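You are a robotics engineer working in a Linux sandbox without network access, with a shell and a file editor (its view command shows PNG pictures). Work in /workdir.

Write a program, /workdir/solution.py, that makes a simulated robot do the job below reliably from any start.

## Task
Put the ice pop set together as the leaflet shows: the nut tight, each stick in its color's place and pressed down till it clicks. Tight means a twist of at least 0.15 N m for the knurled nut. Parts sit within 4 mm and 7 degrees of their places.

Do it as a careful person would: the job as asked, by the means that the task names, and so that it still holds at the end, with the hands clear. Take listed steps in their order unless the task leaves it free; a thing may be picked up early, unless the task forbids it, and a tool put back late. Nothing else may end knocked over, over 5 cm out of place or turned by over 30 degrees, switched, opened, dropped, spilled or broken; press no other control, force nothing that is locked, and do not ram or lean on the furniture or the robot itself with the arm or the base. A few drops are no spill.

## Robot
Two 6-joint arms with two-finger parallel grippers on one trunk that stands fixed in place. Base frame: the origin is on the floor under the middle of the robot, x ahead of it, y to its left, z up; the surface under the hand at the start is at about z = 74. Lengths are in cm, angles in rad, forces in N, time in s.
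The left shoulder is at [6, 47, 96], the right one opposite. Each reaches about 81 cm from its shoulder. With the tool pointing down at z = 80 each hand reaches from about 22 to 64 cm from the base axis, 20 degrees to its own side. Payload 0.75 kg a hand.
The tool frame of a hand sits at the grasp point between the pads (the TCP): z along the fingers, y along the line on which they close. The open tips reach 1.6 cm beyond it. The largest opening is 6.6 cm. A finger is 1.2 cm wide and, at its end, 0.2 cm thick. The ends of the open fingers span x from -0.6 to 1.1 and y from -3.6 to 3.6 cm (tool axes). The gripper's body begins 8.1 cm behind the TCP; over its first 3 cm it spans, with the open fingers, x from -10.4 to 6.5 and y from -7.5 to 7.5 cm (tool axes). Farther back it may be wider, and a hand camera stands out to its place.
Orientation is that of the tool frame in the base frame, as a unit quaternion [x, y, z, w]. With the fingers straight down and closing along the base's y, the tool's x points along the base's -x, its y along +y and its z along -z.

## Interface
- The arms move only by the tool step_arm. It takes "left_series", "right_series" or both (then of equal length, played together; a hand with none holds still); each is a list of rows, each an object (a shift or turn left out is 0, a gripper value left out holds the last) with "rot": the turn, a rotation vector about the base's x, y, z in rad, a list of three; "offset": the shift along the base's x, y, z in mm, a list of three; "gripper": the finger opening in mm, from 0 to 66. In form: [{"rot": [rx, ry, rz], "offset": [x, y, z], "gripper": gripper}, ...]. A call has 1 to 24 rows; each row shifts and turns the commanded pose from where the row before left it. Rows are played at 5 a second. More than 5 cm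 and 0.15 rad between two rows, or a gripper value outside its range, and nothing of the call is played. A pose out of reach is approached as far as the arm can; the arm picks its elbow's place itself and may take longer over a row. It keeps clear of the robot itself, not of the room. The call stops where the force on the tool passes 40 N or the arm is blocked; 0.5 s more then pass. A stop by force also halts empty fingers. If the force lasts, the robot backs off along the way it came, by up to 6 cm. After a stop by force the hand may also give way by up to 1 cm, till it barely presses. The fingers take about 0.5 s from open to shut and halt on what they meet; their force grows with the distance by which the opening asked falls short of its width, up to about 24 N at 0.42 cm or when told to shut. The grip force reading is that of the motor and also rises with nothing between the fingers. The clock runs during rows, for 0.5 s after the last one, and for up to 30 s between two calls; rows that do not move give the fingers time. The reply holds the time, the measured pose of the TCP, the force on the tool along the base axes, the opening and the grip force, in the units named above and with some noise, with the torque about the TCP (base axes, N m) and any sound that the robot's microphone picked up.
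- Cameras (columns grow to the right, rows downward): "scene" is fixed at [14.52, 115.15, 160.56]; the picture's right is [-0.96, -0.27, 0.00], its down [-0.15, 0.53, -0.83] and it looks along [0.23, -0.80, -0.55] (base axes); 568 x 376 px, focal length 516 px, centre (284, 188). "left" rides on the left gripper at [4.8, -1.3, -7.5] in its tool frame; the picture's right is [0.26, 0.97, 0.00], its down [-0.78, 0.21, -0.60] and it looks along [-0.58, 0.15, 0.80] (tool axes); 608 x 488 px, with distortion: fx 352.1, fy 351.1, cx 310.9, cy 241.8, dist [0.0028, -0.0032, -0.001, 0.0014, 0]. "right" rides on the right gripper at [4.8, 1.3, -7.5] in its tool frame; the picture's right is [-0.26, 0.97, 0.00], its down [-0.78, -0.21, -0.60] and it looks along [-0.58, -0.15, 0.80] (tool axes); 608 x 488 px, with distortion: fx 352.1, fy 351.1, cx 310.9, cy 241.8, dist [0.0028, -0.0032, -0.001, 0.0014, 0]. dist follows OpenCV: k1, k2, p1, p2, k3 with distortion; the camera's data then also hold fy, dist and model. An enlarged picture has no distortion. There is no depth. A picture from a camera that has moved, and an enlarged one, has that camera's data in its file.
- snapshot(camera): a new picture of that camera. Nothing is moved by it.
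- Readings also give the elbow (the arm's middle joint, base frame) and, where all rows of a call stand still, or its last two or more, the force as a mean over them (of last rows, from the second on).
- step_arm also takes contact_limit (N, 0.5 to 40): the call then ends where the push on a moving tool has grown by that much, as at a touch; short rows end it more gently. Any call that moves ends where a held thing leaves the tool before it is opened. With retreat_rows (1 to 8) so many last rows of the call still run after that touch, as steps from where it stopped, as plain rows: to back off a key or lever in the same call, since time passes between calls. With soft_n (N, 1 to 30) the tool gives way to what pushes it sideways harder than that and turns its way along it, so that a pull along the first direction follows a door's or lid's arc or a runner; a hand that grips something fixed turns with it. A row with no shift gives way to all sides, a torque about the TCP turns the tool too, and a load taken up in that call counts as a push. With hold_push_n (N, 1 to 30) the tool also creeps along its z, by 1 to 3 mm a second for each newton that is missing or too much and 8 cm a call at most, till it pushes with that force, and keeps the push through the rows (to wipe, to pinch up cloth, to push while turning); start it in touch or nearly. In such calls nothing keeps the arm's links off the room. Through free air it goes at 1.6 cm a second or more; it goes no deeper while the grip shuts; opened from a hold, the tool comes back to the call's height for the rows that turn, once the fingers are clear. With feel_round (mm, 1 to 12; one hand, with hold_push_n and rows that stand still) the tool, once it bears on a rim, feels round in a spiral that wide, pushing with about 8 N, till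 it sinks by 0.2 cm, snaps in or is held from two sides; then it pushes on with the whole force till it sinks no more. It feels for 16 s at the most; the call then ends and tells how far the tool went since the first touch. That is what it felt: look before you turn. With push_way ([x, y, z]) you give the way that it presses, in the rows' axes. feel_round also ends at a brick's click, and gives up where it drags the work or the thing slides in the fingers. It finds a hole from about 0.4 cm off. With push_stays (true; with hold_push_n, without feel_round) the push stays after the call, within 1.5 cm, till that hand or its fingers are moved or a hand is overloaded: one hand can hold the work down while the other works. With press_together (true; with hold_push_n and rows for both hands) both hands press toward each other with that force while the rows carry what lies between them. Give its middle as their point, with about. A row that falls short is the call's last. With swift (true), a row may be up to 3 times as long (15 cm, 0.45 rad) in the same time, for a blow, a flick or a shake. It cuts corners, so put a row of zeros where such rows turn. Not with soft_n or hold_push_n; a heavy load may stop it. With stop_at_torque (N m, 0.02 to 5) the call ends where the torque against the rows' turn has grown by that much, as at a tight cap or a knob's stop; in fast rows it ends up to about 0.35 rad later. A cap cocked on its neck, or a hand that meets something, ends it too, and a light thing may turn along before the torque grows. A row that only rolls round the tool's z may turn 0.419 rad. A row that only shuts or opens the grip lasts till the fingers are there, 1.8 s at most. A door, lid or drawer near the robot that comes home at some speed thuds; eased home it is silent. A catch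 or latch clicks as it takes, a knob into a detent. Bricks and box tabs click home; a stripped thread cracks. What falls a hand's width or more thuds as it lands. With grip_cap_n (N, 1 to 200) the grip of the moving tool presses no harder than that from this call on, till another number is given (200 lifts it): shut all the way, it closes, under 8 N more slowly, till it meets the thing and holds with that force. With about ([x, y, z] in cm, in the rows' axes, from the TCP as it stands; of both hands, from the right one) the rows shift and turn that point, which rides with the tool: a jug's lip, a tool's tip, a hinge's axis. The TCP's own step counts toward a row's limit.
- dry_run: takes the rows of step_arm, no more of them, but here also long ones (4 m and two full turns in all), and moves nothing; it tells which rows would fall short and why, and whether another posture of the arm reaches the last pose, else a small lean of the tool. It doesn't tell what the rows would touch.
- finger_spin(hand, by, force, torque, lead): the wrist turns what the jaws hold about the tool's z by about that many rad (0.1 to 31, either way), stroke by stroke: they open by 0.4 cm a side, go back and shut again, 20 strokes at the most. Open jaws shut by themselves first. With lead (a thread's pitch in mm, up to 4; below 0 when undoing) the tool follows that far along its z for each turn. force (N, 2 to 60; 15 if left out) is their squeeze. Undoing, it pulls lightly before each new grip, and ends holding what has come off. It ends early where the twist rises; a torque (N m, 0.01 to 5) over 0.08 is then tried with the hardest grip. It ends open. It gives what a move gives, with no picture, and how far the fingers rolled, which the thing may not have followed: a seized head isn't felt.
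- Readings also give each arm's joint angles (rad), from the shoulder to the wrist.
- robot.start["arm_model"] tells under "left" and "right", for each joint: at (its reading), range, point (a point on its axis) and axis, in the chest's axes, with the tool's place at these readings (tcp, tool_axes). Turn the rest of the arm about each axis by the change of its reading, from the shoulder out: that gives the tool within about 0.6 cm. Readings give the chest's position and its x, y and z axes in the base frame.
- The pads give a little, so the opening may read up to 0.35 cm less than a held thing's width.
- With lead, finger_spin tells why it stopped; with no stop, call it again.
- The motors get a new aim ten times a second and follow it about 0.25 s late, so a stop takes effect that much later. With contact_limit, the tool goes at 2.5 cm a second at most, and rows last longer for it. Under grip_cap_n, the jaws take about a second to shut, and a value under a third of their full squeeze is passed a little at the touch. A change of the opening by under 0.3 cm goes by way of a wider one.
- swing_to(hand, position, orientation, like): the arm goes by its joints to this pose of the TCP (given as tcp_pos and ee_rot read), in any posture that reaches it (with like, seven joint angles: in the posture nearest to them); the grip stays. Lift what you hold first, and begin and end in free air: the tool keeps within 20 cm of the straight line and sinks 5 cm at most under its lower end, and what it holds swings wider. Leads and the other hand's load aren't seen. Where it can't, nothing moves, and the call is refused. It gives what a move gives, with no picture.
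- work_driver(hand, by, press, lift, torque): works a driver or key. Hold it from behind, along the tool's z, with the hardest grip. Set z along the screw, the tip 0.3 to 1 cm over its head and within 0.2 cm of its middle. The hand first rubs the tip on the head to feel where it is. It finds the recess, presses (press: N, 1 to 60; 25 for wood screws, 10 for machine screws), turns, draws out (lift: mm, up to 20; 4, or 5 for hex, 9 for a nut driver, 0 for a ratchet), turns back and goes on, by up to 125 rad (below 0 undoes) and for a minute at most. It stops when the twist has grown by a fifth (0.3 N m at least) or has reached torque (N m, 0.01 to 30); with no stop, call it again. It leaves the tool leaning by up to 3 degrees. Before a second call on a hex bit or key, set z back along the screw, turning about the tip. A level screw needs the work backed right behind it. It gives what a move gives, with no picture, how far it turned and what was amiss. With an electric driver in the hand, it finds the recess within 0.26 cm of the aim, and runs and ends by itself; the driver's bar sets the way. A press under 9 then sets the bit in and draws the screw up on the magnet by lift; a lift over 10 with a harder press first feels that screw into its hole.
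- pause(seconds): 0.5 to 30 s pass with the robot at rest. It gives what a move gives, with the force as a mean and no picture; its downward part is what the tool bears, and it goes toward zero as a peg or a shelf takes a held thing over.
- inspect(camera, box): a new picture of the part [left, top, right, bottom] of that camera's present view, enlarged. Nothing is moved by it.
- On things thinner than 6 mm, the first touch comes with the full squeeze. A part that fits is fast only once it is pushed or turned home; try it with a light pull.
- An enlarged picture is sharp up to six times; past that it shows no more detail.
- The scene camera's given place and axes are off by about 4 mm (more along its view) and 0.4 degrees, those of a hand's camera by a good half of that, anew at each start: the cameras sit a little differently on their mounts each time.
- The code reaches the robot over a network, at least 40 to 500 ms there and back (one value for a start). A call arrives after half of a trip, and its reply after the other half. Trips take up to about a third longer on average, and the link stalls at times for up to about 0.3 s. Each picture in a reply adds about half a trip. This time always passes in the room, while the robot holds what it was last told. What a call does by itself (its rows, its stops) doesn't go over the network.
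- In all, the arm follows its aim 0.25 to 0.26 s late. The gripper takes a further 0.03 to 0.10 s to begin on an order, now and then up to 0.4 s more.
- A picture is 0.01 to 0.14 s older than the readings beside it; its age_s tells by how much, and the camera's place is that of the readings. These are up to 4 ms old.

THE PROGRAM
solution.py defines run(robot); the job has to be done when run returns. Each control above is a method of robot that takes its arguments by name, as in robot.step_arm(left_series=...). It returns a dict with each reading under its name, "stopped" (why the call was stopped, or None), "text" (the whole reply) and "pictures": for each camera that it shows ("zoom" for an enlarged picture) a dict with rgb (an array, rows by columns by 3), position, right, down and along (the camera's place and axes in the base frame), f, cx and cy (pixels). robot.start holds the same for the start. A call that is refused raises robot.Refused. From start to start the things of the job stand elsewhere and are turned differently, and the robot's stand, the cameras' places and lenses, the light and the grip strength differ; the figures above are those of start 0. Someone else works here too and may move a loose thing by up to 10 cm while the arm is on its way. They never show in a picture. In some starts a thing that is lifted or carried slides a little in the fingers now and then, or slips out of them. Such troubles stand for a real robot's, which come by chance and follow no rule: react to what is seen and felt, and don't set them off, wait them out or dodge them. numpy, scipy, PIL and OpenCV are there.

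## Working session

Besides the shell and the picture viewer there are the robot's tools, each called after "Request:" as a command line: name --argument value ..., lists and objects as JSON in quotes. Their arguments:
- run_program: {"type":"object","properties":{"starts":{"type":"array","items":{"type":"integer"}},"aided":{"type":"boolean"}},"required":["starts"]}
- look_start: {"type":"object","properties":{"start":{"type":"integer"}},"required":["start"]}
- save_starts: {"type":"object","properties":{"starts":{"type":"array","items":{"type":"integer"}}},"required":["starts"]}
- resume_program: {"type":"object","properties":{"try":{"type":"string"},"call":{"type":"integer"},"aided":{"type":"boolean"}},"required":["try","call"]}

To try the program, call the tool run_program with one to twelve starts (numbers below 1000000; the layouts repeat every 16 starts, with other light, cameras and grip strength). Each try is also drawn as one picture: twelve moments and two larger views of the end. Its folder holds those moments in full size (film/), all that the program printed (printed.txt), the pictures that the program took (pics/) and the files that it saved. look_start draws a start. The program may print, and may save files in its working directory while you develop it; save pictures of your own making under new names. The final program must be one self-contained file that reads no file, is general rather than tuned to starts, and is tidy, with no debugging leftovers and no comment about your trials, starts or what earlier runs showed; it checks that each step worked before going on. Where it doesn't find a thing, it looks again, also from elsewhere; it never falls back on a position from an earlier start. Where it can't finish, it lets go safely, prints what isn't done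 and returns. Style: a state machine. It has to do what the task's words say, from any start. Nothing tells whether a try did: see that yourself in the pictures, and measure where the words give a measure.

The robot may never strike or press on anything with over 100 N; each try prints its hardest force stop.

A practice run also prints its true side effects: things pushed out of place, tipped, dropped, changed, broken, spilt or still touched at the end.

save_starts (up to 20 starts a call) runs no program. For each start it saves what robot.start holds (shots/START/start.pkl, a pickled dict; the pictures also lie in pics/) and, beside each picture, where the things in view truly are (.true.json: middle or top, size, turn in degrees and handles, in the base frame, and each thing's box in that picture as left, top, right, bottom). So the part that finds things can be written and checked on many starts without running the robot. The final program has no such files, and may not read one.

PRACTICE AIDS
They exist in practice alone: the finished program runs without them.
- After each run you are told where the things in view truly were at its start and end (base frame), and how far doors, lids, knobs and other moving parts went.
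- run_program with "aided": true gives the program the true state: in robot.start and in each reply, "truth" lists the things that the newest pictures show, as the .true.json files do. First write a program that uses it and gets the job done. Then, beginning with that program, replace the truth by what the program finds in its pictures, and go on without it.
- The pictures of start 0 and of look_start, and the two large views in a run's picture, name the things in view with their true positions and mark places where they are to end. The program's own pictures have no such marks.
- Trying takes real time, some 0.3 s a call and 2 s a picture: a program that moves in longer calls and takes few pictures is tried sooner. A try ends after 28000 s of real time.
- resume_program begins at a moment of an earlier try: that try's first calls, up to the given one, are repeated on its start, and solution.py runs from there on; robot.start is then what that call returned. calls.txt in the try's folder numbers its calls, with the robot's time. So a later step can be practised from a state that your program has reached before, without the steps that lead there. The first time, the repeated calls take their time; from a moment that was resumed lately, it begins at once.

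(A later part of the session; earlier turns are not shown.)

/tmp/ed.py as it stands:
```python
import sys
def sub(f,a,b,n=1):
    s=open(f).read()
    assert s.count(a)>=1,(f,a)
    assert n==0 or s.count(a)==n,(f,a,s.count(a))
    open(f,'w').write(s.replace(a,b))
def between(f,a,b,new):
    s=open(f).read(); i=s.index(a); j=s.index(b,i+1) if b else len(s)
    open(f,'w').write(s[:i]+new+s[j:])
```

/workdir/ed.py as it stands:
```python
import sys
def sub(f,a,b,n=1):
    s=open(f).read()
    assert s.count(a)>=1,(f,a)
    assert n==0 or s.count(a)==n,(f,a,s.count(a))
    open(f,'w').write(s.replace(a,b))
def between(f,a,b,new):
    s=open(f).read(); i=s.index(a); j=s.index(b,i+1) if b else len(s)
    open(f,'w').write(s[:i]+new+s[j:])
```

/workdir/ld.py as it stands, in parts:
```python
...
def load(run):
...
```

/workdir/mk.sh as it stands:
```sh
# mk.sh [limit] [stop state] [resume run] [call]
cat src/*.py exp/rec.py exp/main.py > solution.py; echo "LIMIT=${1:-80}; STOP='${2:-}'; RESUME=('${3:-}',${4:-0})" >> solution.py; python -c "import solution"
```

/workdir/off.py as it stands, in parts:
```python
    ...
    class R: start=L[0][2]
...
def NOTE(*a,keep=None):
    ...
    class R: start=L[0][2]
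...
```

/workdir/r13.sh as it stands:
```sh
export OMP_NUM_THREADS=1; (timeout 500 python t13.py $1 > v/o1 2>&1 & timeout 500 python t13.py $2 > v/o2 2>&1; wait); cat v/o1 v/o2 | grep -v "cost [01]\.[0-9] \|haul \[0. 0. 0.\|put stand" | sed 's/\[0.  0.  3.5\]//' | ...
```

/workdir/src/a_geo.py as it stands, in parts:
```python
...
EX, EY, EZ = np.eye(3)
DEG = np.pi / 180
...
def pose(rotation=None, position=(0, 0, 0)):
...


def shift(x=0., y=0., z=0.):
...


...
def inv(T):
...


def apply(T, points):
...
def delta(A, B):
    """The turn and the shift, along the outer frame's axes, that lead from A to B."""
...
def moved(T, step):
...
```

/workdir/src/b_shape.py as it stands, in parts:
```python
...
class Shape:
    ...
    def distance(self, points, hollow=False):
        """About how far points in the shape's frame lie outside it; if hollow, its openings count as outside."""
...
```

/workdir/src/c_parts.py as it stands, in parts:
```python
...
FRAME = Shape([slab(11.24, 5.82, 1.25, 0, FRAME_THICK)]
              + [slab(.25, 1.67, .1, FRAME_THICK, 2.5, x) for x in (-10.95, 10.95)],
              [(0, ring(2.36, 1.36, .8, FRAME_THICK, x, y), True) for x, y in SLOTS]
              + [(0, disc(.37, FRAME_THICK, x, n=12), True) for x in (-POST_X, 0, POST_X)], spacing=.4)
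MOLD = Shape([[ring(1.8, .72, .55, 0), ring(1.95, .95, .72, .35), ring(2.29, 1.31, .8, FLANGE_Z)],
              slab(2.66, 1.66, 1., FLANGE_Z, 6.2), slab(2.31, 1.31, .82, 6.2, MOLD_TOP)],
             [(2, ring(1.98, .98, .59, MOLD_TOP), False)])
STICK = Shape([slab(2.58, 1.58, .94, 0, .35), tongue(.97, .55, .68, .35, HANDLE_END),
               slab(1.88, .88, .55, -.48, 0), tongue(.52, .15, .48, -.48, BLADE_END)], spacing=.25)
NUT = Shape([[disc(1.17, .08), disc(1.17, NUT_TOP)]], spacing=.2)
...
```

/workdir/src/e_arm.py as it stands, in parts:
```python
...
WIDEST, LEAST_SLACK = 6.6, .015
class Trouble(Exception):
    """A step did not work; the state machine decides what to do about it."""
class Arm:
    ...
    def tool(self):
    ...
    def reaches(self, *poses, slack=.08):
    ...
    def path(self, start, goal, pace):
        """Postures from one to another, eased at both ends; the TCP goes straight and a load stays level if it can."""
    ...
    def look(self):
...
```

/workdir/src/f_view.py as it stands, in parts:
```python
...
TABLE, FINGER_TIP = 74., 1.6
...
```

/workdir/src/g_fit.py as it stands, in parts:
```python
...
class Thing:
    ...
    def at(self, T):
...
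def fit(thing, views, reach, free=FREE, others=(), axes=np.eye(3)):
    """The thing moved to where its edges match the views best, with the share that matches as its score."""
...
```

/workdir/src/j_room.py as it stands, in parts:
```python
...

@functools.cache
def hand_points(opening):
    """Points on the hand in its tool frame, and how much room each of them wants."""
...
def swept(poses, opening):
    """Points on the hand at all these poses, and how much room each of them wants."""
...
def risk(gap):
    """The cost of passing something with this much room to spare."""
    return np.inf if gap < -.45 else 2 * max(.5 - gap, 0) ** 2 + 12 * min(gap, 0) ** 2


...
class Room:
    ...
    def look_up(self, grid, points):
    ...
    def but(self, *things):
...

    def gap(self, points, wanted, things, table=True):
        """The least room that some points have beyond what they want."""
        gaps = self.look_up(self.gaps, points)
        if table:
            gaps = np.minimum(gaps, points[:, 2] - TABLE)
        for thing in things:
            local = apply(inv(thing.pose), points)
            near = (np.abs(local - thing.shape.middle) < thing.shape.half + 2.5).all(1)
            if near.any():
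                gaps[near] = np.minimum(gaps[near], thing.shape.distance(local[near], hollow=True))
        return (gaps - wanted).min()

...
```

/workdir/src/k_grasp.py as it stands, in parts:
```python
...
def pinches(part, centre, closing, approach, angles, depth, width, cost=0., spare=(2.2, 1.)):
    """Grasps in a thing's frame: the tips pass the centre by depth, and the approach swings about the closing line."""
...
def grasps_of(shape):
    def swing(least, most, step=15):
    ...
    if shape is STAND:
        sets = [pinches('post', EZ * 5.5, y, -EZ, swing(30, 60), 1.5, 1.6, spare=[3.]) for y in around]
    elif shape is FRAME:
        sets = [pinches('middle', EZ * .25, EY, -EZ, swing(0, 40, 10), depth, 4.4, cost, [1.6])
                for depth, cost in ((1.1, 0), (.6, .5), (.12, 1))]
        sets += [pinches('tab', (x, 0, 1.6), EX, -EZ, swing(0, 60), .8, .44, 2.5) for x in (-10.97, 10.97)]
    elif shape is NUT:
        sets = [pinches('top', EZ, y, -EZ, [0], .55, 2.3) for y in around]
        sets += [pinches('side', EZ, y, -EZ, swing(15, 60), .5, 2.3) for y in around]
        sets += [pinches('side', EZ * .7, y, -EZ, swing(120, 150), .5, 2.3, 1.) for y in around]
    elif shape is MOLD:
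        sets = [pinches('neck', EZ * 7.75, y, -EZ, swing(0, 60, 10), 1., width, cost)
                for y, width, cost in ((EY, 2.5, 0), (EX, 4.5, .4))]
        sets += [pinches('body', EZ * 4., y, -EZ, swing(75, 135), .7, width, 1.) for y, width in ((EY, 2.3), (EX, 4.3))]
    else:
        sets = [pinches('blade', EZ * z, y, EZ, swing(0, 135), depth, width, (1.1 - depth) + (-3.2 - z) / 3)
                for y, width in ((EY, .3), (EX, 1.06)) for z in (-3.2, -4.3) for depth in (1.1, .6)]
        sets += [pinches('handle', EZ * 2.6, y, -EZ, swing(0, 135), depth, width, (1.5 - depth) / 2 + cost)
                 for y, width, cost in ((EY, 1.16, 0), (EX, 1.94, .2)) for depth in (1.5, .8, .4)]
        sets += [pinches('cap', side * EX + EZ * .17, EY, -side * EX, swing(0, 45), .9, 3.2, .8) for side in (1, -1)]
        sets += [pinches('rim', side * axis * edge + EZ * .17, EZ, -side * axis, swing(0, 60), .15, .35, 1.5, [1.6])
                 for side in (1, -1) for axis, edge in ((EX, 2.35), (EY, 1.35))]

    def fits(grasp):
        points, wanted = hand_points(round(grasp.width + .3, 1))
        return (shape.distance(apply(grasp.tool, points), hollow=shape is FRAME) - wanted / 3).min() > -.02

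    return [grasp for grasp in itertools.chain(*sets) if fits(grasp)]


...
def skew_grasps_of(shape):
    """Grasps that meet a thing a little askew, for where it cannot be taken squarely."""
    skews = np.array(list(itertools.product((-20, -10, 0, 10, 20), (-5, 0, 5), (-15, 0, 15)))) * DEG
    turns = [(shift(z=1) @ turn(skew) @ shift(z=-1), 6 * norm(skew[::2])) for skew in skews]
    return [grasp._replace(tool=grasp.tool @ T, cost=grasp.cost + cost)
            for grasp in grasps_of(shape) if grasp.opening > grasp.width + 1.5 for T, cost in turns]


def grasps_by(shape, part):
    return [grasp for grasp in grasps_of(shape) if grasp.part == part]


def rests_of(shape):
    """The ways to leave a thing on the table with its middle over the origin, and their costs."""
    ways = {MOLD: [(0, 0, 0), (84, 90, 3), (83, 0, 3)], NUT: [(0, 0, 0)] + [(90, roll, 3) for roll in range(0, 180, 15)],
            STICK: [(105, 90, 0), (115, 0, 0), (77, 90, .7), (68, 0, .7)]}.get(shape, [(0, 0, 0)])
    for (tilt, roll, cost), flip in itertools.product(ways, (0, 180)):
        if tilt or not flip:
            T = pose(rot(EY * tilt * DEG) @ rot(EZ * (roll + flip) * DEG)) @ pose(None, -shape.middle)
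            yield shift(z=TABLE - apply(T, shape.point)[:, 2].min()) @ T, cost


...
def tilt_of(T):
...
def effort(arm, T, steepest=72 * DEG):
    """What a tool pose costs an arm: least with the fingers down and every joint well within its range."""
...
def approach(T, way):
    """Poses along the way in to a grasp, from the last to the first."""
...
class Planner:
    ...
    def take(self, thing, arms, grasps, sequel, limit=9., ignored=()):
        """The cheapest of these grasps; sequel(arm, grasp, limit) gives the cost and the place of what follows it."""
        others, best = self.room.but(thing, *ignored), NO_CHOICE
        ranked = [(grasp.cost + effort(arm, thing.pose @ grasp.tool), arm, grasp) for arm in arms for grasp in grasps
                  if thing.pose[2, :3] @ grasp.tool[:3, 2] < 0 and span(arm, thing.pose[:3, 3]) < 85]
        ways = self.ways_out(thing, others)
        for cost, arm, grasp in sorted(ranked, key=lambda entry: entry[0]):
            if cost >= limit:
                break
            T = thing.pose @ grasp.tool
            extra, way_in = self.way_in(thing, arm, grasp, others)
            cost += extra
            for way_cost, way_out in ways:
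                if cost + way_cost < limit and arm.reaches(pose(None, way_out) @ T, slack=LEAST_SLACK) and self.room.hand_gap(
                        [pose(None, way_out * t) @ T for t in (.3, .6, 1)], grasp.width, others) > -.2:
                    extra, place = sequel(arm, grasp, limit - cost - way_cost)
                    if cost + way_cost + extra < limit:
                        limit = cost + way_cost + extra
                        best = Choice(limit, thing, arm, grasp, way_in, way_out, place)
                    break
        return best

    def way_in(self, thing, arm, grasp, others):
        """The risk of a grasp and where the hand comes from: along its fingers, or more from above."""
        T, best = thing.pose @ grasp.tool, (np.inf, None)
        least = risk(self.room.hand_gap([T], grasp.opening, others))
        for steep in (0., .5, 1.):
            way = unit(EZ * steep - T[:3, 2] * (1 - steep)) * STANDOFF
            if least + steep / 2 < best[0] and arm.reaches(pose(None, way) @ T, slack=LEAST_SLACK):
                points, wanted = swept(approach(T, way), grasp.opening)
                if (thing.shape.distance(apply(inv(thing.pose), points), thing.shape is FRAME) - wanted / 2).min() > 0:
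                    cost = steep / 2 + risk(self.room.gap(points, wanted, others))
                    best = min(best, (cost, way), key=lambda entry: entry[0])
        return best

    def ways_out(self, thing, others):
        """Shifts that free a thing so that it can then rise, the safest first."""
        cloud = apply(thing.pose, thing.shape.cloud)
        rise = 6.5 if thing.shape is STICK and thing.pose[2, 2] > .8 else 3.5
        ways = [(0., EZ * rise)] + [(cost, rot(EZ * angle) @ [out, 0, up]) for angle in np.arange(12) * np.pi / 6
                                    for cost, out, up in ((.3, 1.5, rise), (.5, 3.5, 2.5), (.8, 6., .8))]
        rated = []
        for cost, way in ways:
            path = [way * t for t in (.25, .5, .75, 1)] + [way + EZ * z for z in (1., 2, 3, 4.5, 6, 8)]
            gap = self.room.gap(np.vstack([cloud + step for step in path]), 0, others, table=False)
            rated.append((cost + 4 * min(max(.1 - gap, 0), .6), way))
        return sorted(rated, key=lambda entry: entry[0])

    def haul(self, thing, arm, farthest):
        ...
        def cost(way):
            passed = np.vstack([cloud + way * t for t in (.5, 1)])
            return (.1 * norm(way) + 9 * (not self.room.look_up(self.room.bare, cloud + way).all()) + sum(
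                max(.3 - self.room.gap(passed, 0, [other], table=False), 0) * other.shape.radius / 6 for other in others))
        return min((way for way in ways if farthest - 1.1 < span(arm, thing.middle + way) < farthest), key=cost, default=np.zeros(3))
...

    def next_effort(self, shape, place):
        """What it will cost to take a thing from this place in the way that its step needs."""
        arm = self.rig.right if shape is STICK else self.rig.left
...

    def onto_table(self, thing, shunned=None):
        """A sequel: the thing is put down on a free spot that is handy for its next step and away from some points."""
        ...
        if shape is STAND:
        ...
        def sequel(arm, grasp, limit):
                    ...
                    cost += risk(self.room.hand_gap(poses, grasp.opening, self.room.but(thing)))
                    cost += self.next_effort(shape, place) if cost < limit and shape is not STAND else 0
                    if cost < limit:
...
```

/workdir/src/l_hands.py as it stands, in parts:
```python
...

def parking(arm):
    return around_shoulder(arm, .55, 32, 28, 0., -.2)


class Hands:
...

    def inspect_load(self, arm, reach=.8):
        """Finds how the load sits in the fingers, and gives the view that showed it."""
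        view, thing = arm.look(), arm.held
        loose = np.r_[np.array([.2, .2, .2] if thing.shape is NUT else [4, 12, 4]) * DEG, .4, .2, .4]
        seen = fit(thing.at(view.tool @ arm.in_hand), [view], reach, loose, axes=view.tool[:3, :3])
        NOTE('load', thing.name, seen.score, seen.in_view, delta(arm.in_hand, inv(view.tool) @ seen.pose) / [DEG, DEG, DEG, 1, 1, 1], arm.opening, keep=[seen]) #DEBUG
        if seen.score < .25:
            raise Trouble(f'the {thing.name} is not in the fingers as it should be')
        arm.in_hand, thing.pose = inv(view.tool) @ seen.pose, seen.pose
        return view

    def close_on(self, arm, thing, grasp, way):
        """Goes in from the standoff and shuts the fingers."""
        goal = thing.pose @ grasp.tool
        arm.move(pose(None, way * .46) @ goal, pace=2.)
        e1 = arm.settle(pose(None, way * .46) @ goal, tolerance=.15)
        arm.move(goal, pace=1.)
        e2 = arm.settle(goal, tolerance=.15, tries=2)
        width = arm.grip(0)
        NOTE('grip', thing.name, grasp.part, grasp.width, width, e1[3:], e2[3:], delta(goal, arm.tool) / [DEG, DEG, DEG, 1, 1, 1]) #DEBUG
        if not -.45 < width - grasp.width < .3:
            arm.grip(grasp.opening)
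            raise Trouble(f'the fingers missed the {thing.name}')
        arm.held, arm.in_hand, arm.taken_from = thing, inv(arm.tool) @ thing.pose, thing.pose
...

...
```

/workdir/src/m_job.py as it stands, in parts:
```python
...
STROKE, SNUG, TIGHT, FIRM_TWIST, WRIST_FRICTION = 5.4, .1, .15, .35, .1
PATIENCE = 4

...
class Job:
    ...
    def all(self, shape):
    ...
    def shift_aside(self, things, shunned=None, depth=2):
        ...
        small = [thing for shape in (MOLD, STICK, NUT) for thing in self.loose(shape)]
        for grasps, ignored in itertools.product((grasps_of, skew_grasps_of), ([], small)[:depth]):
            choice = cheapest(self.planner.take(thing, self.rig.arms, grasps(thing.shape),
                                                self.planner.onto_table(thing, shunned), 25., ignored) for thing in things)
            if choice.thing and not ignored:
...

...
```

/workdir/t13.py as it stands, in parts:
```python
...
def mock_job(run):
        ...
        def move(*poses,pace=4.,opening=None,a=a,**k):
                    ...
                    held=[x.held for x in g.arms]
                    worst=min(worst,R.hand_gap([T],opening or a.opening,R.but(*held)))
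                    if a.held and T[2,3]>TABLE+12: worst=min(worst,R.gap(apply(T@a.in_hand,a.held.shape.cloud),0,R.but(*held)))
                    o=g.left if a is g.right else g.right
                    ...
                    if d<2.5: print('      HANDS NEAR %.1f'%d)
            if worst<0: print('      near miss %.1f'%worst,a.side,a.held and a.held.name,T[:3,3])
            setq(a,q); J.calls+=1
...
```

View /workdir/shots/2/pics/000_scene.png

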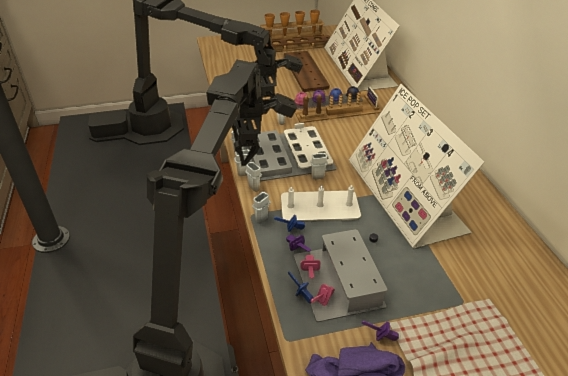

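```bash
cd /workdir; cat > /tmp/e1.py <<'E'
from ed import *
f='src/j_room.py'
sub(f,"return np.inf if gap < -.45 else 2 * max(.5 - gap, 0) ** 2 + 12 * min(gap, 0) ** 2","return 2 * max(.5 - gap, 0) ** 2 + 12 * min(gap, 0) ** 2")
between(f,"    def gap(self",None,'''    def distances(self, points, things):
        """How far points are from these things and from whatever else is on the table."""
        gaps = self.look_up(self.gaps, points)
        for thing in things:
            local = apply(inv(thing.pose), points)
            near = (np.abs(local - thing.shape.middle) < thing.shape.half + 2.5).all(1)
            if near.any():
                gaps[near] = np.minimum(gaps[near], thing.shape.distance(local[near], hollow=True))
        return gaps

    def hand_gap(self, poses, opening, things):
        """The least room that the hand has beyond what it wants; minus infinity where it would touch."""
        points, wanted = swept(poses, opening)
        gaps = np.minimum(self.distances(points, things), points[:, 2] - TABLE)
        return np.where(gaps > wanted / 4 - .15, gaps - wanted, -np.inf).min()


''')
f='src/k_grasp.py'
sub(f,"gap = self.room.gap(np.vstack([cloud + step for step in path]), 0, others, table=False)","gap = self.room.distances(np.vstack([cloud + step for step in path]), others).min()")
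sub(f,"self.room.gap(passed, 0, [other], table=False)","self.room.distances(passed, [other]).min()")
sub(f,"""        sets += [pinches('side', EZ, y, -EZ, swing(15, 60), .5, 2.3) for y in around]""",
"""        sets += [pinches('side', EZ * z, y, -EZ, swing(15, 60), depth, 2.3, cost) for y in around
                 for z, depth, cost in ((1., .5, 0), (1.2, .3, 1.5))]""")
sub(f,"""        sets += [pinches('rim', side * axis * edge + EZ * .17, EZ, -side * axis, swing(0, 60), .15, .35, 1.5, [1.6])
                 for side in (1, -1) for axis, edge in ((EX, 2.35), (EY, 1.35))]""",
"""        sets += [pinches('rim', side * axis * edge + EZ * z, EZ, -side * axis, swing(0, 60), depth, width, cost, [2.])
                 for axis, edge, z, depth, width, cost in ((EX, 1.8, -.06, .4, .83, .8), (EY, 1.35, .1, .25, .35, 2.))
                 for side in (1, -1)]""")
sub(f,"""            for grasp in grasps_of(shape) if grasp.opening > grasp.width + 1.5 for T, cost in turns]""","""            for grasp in grasps_of(shape) if grasp.opening > grasp.width + 1.5 or shape is NUT for T, cost in turns]""")
sub(f,"""            extra, way_in = self.way_in(thing, arm, grasp, others)
            cost += extra
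            for way_cost, way_out in ways:
                if cost + way_cost < limit and arm.reaches(pose(None, way_out) @ T, slack=LEAST_SLACK) and self.room.hand_gap(
                        [pose(None, way_out * t) @ T for t in (.3, .6, 1)], grasp.width, others) > -.2:""",
"""            danger, way_in = self.way_in(thing, arm, grasp, others)
            cost += danger
            for way_cost, way_out in ways:
                if cost + way_cost >= limit:
                    break
                poses = [pose(None, way_out * t) @ T for t in (.3, .6, 1)]
                if arm.reaches(poses[-1], slack=LEAST_SLACK) and risk(self.room.hand_gap(poses, grasp.width, others)) < danger + 1:""")
between(f,"    def next_effort","    def onto_table",'''    def next_effort(self, thing, place):
        """What it will cost to take a thing from this place in the way that its step needs."""
        arm = self.rig.right if thing.shape is STICK else self.rig.left
        part = {MOLD: 'neck', NUT: 'top', STICK: 'blade', FRAME: 'middle'}[thing.shape]
        grasps = [grasp for grasp in grasps_by(thing.shape, part) if grasp.cost in (0, .4)
                  and (thing.shape is STICK or tilt_of(grasp.tool) < 45 * DEG)]
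        return min(effort(arm, place @ grasp.tool) + risk(self.room.hand_gap([place @ grasp.tool], grasp.opening, self.room.but(thing)))
                   for grasp in sorted(grasps, key=lambda grasp: place[2, :3] @ grasp.tool[:3, 2])[:4])

''')
sub(f,"self.next_effort(shape, place)","self.next_effort(thing, place)")
sub(f,"{MOLD: [(0, 0, 0), (84, 90, 3), (83, 0, 3)], NUT: [(0, 0, 0)] + [(90, roll, 3)","{MOLD: [(0, 0, 0), (84, 90, 5), (83, 0, 5)], NUT: [(0, 0, 0)] + [(90, roll, 5)")
sub(f,"def grasps_by(","@functools.cache\ndef grasps_by(")
f='src/m_job.py'
sub(f,"""        for grasps, ignored in itertools.product((grasps_of, skew_grasps_of), ([], small)[:depth]):""",
"""        for (grasps, limit), ignored in itertools.product(((grasps_of, 13.), (skew_grasps_of, 40.)), ([], small)[:depth]):""")
sub(f,"shunned), 25., ignored)","shunned), limit, ignored)")
sub('t13.py',"R.gap(apply(T@a.in_hand,a.held.shape.cloud),0,R.but(*held))","R.distances(apply(T@a.in_hand,a.held.shape.cloud),R.but(*held)).min()")
sub('t13.py',"worst=min(worst,R.hand_gap([T],opening or a.opening,R.but(*held)))","pp,ww=swept([T],opening or a.opening); dd=R.distances(pp,R.but(*held))-ww/2\n                    if dd.min()<worst: worst=dd.min(); at=pp[dd.argmin()]")
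sub('t13.py',"a.held and a.held.name,T[:3,3])","a.held and a.held.name,T[:3,3],'at',at)")
E
python /tmp/e1.py && bash r13.sh "0 2 4 3" "8 12 9"
```

```text
start 0
Traceback (most recent call last):
  File "/workdir/t13.py", line 58, in <module>
    try: J.run(State.STAND)
         ~~~~~^^^^^^^^^^^^^
  File "<string>", line 1704, in run
  File "<string>", line 1849, in stand
  File "<string>", line 1338, in take
  File "<string>", line 1361, in way_in
AttributeError: 'Room' object has no attribute 'gap'. Did you mean: 'gaps'?
start 8
Traceback (most recent call last):
  File "/workdir/t13.py", line 58, in <module>
    try: J.run(State.STAND)
         ~~~~~^^^^^^^^^^^^^
  File "<string>", line 1704, in run
  File "<string>", line 1847, in stand
  File "<string>", line 1751, in shift_aside
  File "<string>", line 1682, in cheapest
  File "<string>", line 1751, in <genexpr>
  File "<string>", line 1338, in take
  File "<string>", line 1361, in way_in
```

```bash
cd /workdir; python - <<'E'
from ed import *
sub('src/k_grasp.py',"risk(self.room.gap(points, wanted, others))","risk(self.room.hand_gap(approach(T, way), grasp.opening, others))")
E
bash r13.sh "0 2 4 3" "8 12 9"
```

```text
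start 0
  5s seize nut [ 38.6 -17.8  74.8] right side 2.3 tilt 15.0 then 15.0 cost 5.5 
  5s put nut [38.   3.5 73.9] -0.1
  20s seize stick purple [69.1 -7.5 76.1] right rim 0.8 tilt 52.8 then 65.9 cost 3.5 
  21s seize stick blue [ 70.9 -29.1  76.7] right rim 0.8 tilt 50.9 then 50.1 cost 12.7 
  21s put stick [ 45.  -11.8  76.5] -0.1
   ok
start 2
  8s seize nut [ 62.8 -10.6  74.7] right side 2.3 tilt 24.8 then 24.8 cost 20.9 
  8s put nut [45.5  6.5 73.9] -0.2
   ok
start 4
  1s haul [-1.5  2.6  0. ] 67.1
  6s put stick [42.9 -8.1 75.6] -0.2
  9s seize nut [ 76.3 -30.4  74.7] right side 2.3 tilt 45.0 then 45.0 cost 10.6 
  10s put nut [33.5  6.5 73.9] -0.2
  10s seize nut [33.5  6.5 74.8] left top 2.3 tilt 0.0 then 0.0 cost 2.6 
  26s seize stick blue [ 43.7 -28.2  76.2] right rim 0.8 tilt 30.6 then 40.0 cost 3.8 
   ok
start 3
  6s put stick [ 35.5 -11.2  76.5] -0.1
  11s seize mold [44.4 10.6 75.6] left body 4.3 tilt 5.5 then 9.0 cost 7.2 
  11s put mold [44.  59.1 75. ] -0.2
  17s put nut [38.   6.5 73.9] -0.2
  23s seize mold [44.  63.5 75.5] left body 4.3 tilt 36.0 then 36.0 cost 7.6 
  23s put mold [48.1 66.2 75. ] -0.2
  23s seize mold [47.  62.  75.5] left neck 4.5 tilt 44.0 then 40.0 cost 2.4 
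   ok
start 8
  5s seize stick pink [61.  -1.6 76.7] right handle 1.2 tilt 26.1 then 41.0 cost 6.0 
  5s put stick [37.5 -6.9 76.5] -0.2
  12s put nut [47.  15.5 73.9] -0.2
  19s seize mold [41.  50.5 75.3] left body 4.3 tilt 7.8 then 6.0 cost 7.0 
  19s put mold [51.9 60.2 75. ] -0.1
  19s seize mold [53.  56.  75.5] left neck 4.5 tilt 44.0 then 40.0 cost 2.3 
  35s seize stick purple [ 45.  -41.1  75.8] right rim 0.8 tilt 32.8 then 42.3 cost 2.0 
  36s seize stick purple [ 67.9 -20.9  76.6] right rim 0.8 tilt 64.0 then 40.0 cost 4.6 
   ok
start 12
  0s seize stand [55.7 14.4 78.5] left post 1.6 tilt 29.8 then 30.0 cost 4.0 
  5s seize nut [ 38.1 -23.7  74.8] right side 2.3 tilt 30.0 then 30.0 cost 2.0 
  5s put nut [42.5  9.5 73.9] -0.1
  13s seize mold [44.5 61.1 75.5] left body 4.3 tilt 6.0 then 6.0 cost 7.1 
  13s put mold [40.9 18.4 75. ] -0.2
  14s seize mold [44.  21.5 75.5] left neck 4.5 tilt 44.0 then 40.0 cost 2.4 
      near miss -1.8 left None [45.78  4.26 94.59] at [39.98 98.79 91.09]
  34s seize stick blue [ 67.5 -10.8  76.6] right blade 0.3 tilt 34.8 then 78.8 cost 6.1 
  40s seize stick purple [ 51.  -23.1  80.3] right handle 1.2 tilt 34.3 then 38.0 cost 3.8 [-1.3 -0.7  6.5]
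  40s put stick [ 47.9 -27.9  76.4] -0.1
   ok
start 9
  1s seize stick pink [ 40.7 -13.6  75.8] right blade 1.1 tilt 2.2 then 0.0 cost 2.0 
  2s put stick [ 49.1 -47.5  75.6] -0.2
  4s put mold [50. 44. 74.] -0.2
  5s haul [-3.5  3.5  0. ] 70.0
  8s seize nut [ 61.9 -18.8  74.8] right side 2.3 tilt 15.0 then 15.0 cost 5.6 
  8s put nut [35.  -1.  73.9] -0.1
  11s seize mold [61.8  8.4 78.2] left neck 2.5 tilt 39.8 then 40.0 cost 2.1 
  16s seize mold [39.2 42.4 75.5] left body 4.3 tilt 6.5 then 6.0 cost 7.2 
  17s put mold [54.5 51.4 75. ] -0.2
  17s seize mold [54.5 47.  75.5] left neck 4.5 tilt 44.0 then 40.0 cost 2.3 
  36s seize stick blue [ 65.3 -15.1  76.6] right rim 0.8 tilt 29.5 then 42.3 cost 3.2 
   ok
```

```bash
cd /workdir; cat > /tmp/e1.py <<'E'
from ed import *
f='src/l_hands.py'
between(f,"    def inspect_load","    def close_on",'''    def inspect_load(self, arm, reach=.8):
        """Finds how the load sits in the fingers, also if it has slid or turned; gives the view that showed it."""
        view, thing = arm.look(), arm.held
        if arm.opening < EMPTY:
            raise Trouble(f'the {thing.name} has slipped out of the fingers')
        loose = np.r_[np.array([.2, .2, .2] if thing.shape is NUT else [4, 12, 4]) * DEG, .4, .2, .4]

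        def slid(step):
            T = view.tool @ shift(z=1) @ moved(np.eye(4), step) @ shift(z=-1) @ arm.in_hand
            return fit(thing.at(T), [view], reach, loose, axes=view.tool[:3, :3])

        seen = slid(np.zeros(6))
        if seen.score < .5:
            NOTE('load at first', seen.score) #DEBUG
            others = [slid(step * size) for step in np.diag([.1, .12, .1, .5, .1, .5]) for size in (-4, -3, -2, -1, 1, 2, 3, 4)]
            seen = max([seen] + others, key=lambda guess: guess.score + .06 * (guess is seen))
        NOTE('load', thing.name, seen.score, seen.in_view, delta(arm.in_hand, inv(view.tool) @ seen.pose) / [DEG, DEG, DEG, 1, 1, 1], arm.opening, keep=[seen]) #DEBUG
        if seen.score < .25:
            raise Trouble(f'the {thing.name} is not in the fingers as it should be')
        arm.in_hand, thing.pose = inv(view.tool) @ seen.pose, seen.pose
        return view

''')
sub(f,"def parking(arm):","EMPTY = .1\n\n\ndef parking(arm):")
sub(f,"if not -.45 < width - grasp.width < .3:","if width < EMPTY or abs(width - grasp.width) > .62:")
sub('src/m_job.py',"PATIENCE = 4","PATIENCE = 5")
E
python /tmp/e1.py; sh mk.sh 70; grep -h "grip stick" runs/014*/trace.txt runs/015*/trace.txt | head; python - <<'E'
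import sys; sys.path.insert(0,'/workdir')
from ld import *
import glob
for r in sorted(glob.glob('runs/0*/log.pkl')):
    if r[5:8] in('010','011'): continue
    L=pickle.load(open(r,'rb')); print(r,min(min(x[2].get('left_gripper_width',9),x[2].get('right_gripper_width',9)) for x in L))
E
```

```text
[90] grip stick blade 0.30 0.20 [ 0.01 -0.05  0.06] [-0.04  0.02 -0.08] [-0.01 -0.05  0.3   0.08  0.14  0.12]
[89] grip stick blade 1.06 0.98 [ 0.03 -0.09  0.04] [ 0.04 -0.12 -0.03] [ 0.15 -0.27  0.11  0.13  0.19  0.08]
[242] grip stick blade 0.30 0.23 [ 0.03 -0.09 -0.09] [-0.11 -0.01 -0.17] [-0.04 -0.34  0.54  0.06  0.07  0.1 ]
[253] grip stick handle 1.16 1.13 [-0.01  0.02 -0.2 ] [-0.03  0.05 -0.03] [-0.04 -0.44 -0.16  0.06 -0.1   0.06]
runs/004_start0/log.pkl 0.0
runs/004_start14/log.pkl 0.0
runs/005_start9/log.pkl 6.6
runs/006_start0/log.pkl 6.59
runs/006_start14/log.pkl 6.6
runs/007_start14/log.pkl 1.53
runs/008_start14/log.pkl 1.53
runs/009_start14/log.pkl 1.53
runs/012_start0/log.pkl 6.59
runs/013_start0/log.pkl 0.97
runs/014_start0/log.pkl 1.59
runs/014_start1/log.pkl 1.56
runs/014_start10/log.pkl 0.0
runs/014_start11/log.pkl 0.02
runs/014_start3/log.pkl 0.0
runs/014_start9/log.pkl 0.0
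runs/015_start0/log.pkl 0.23
```

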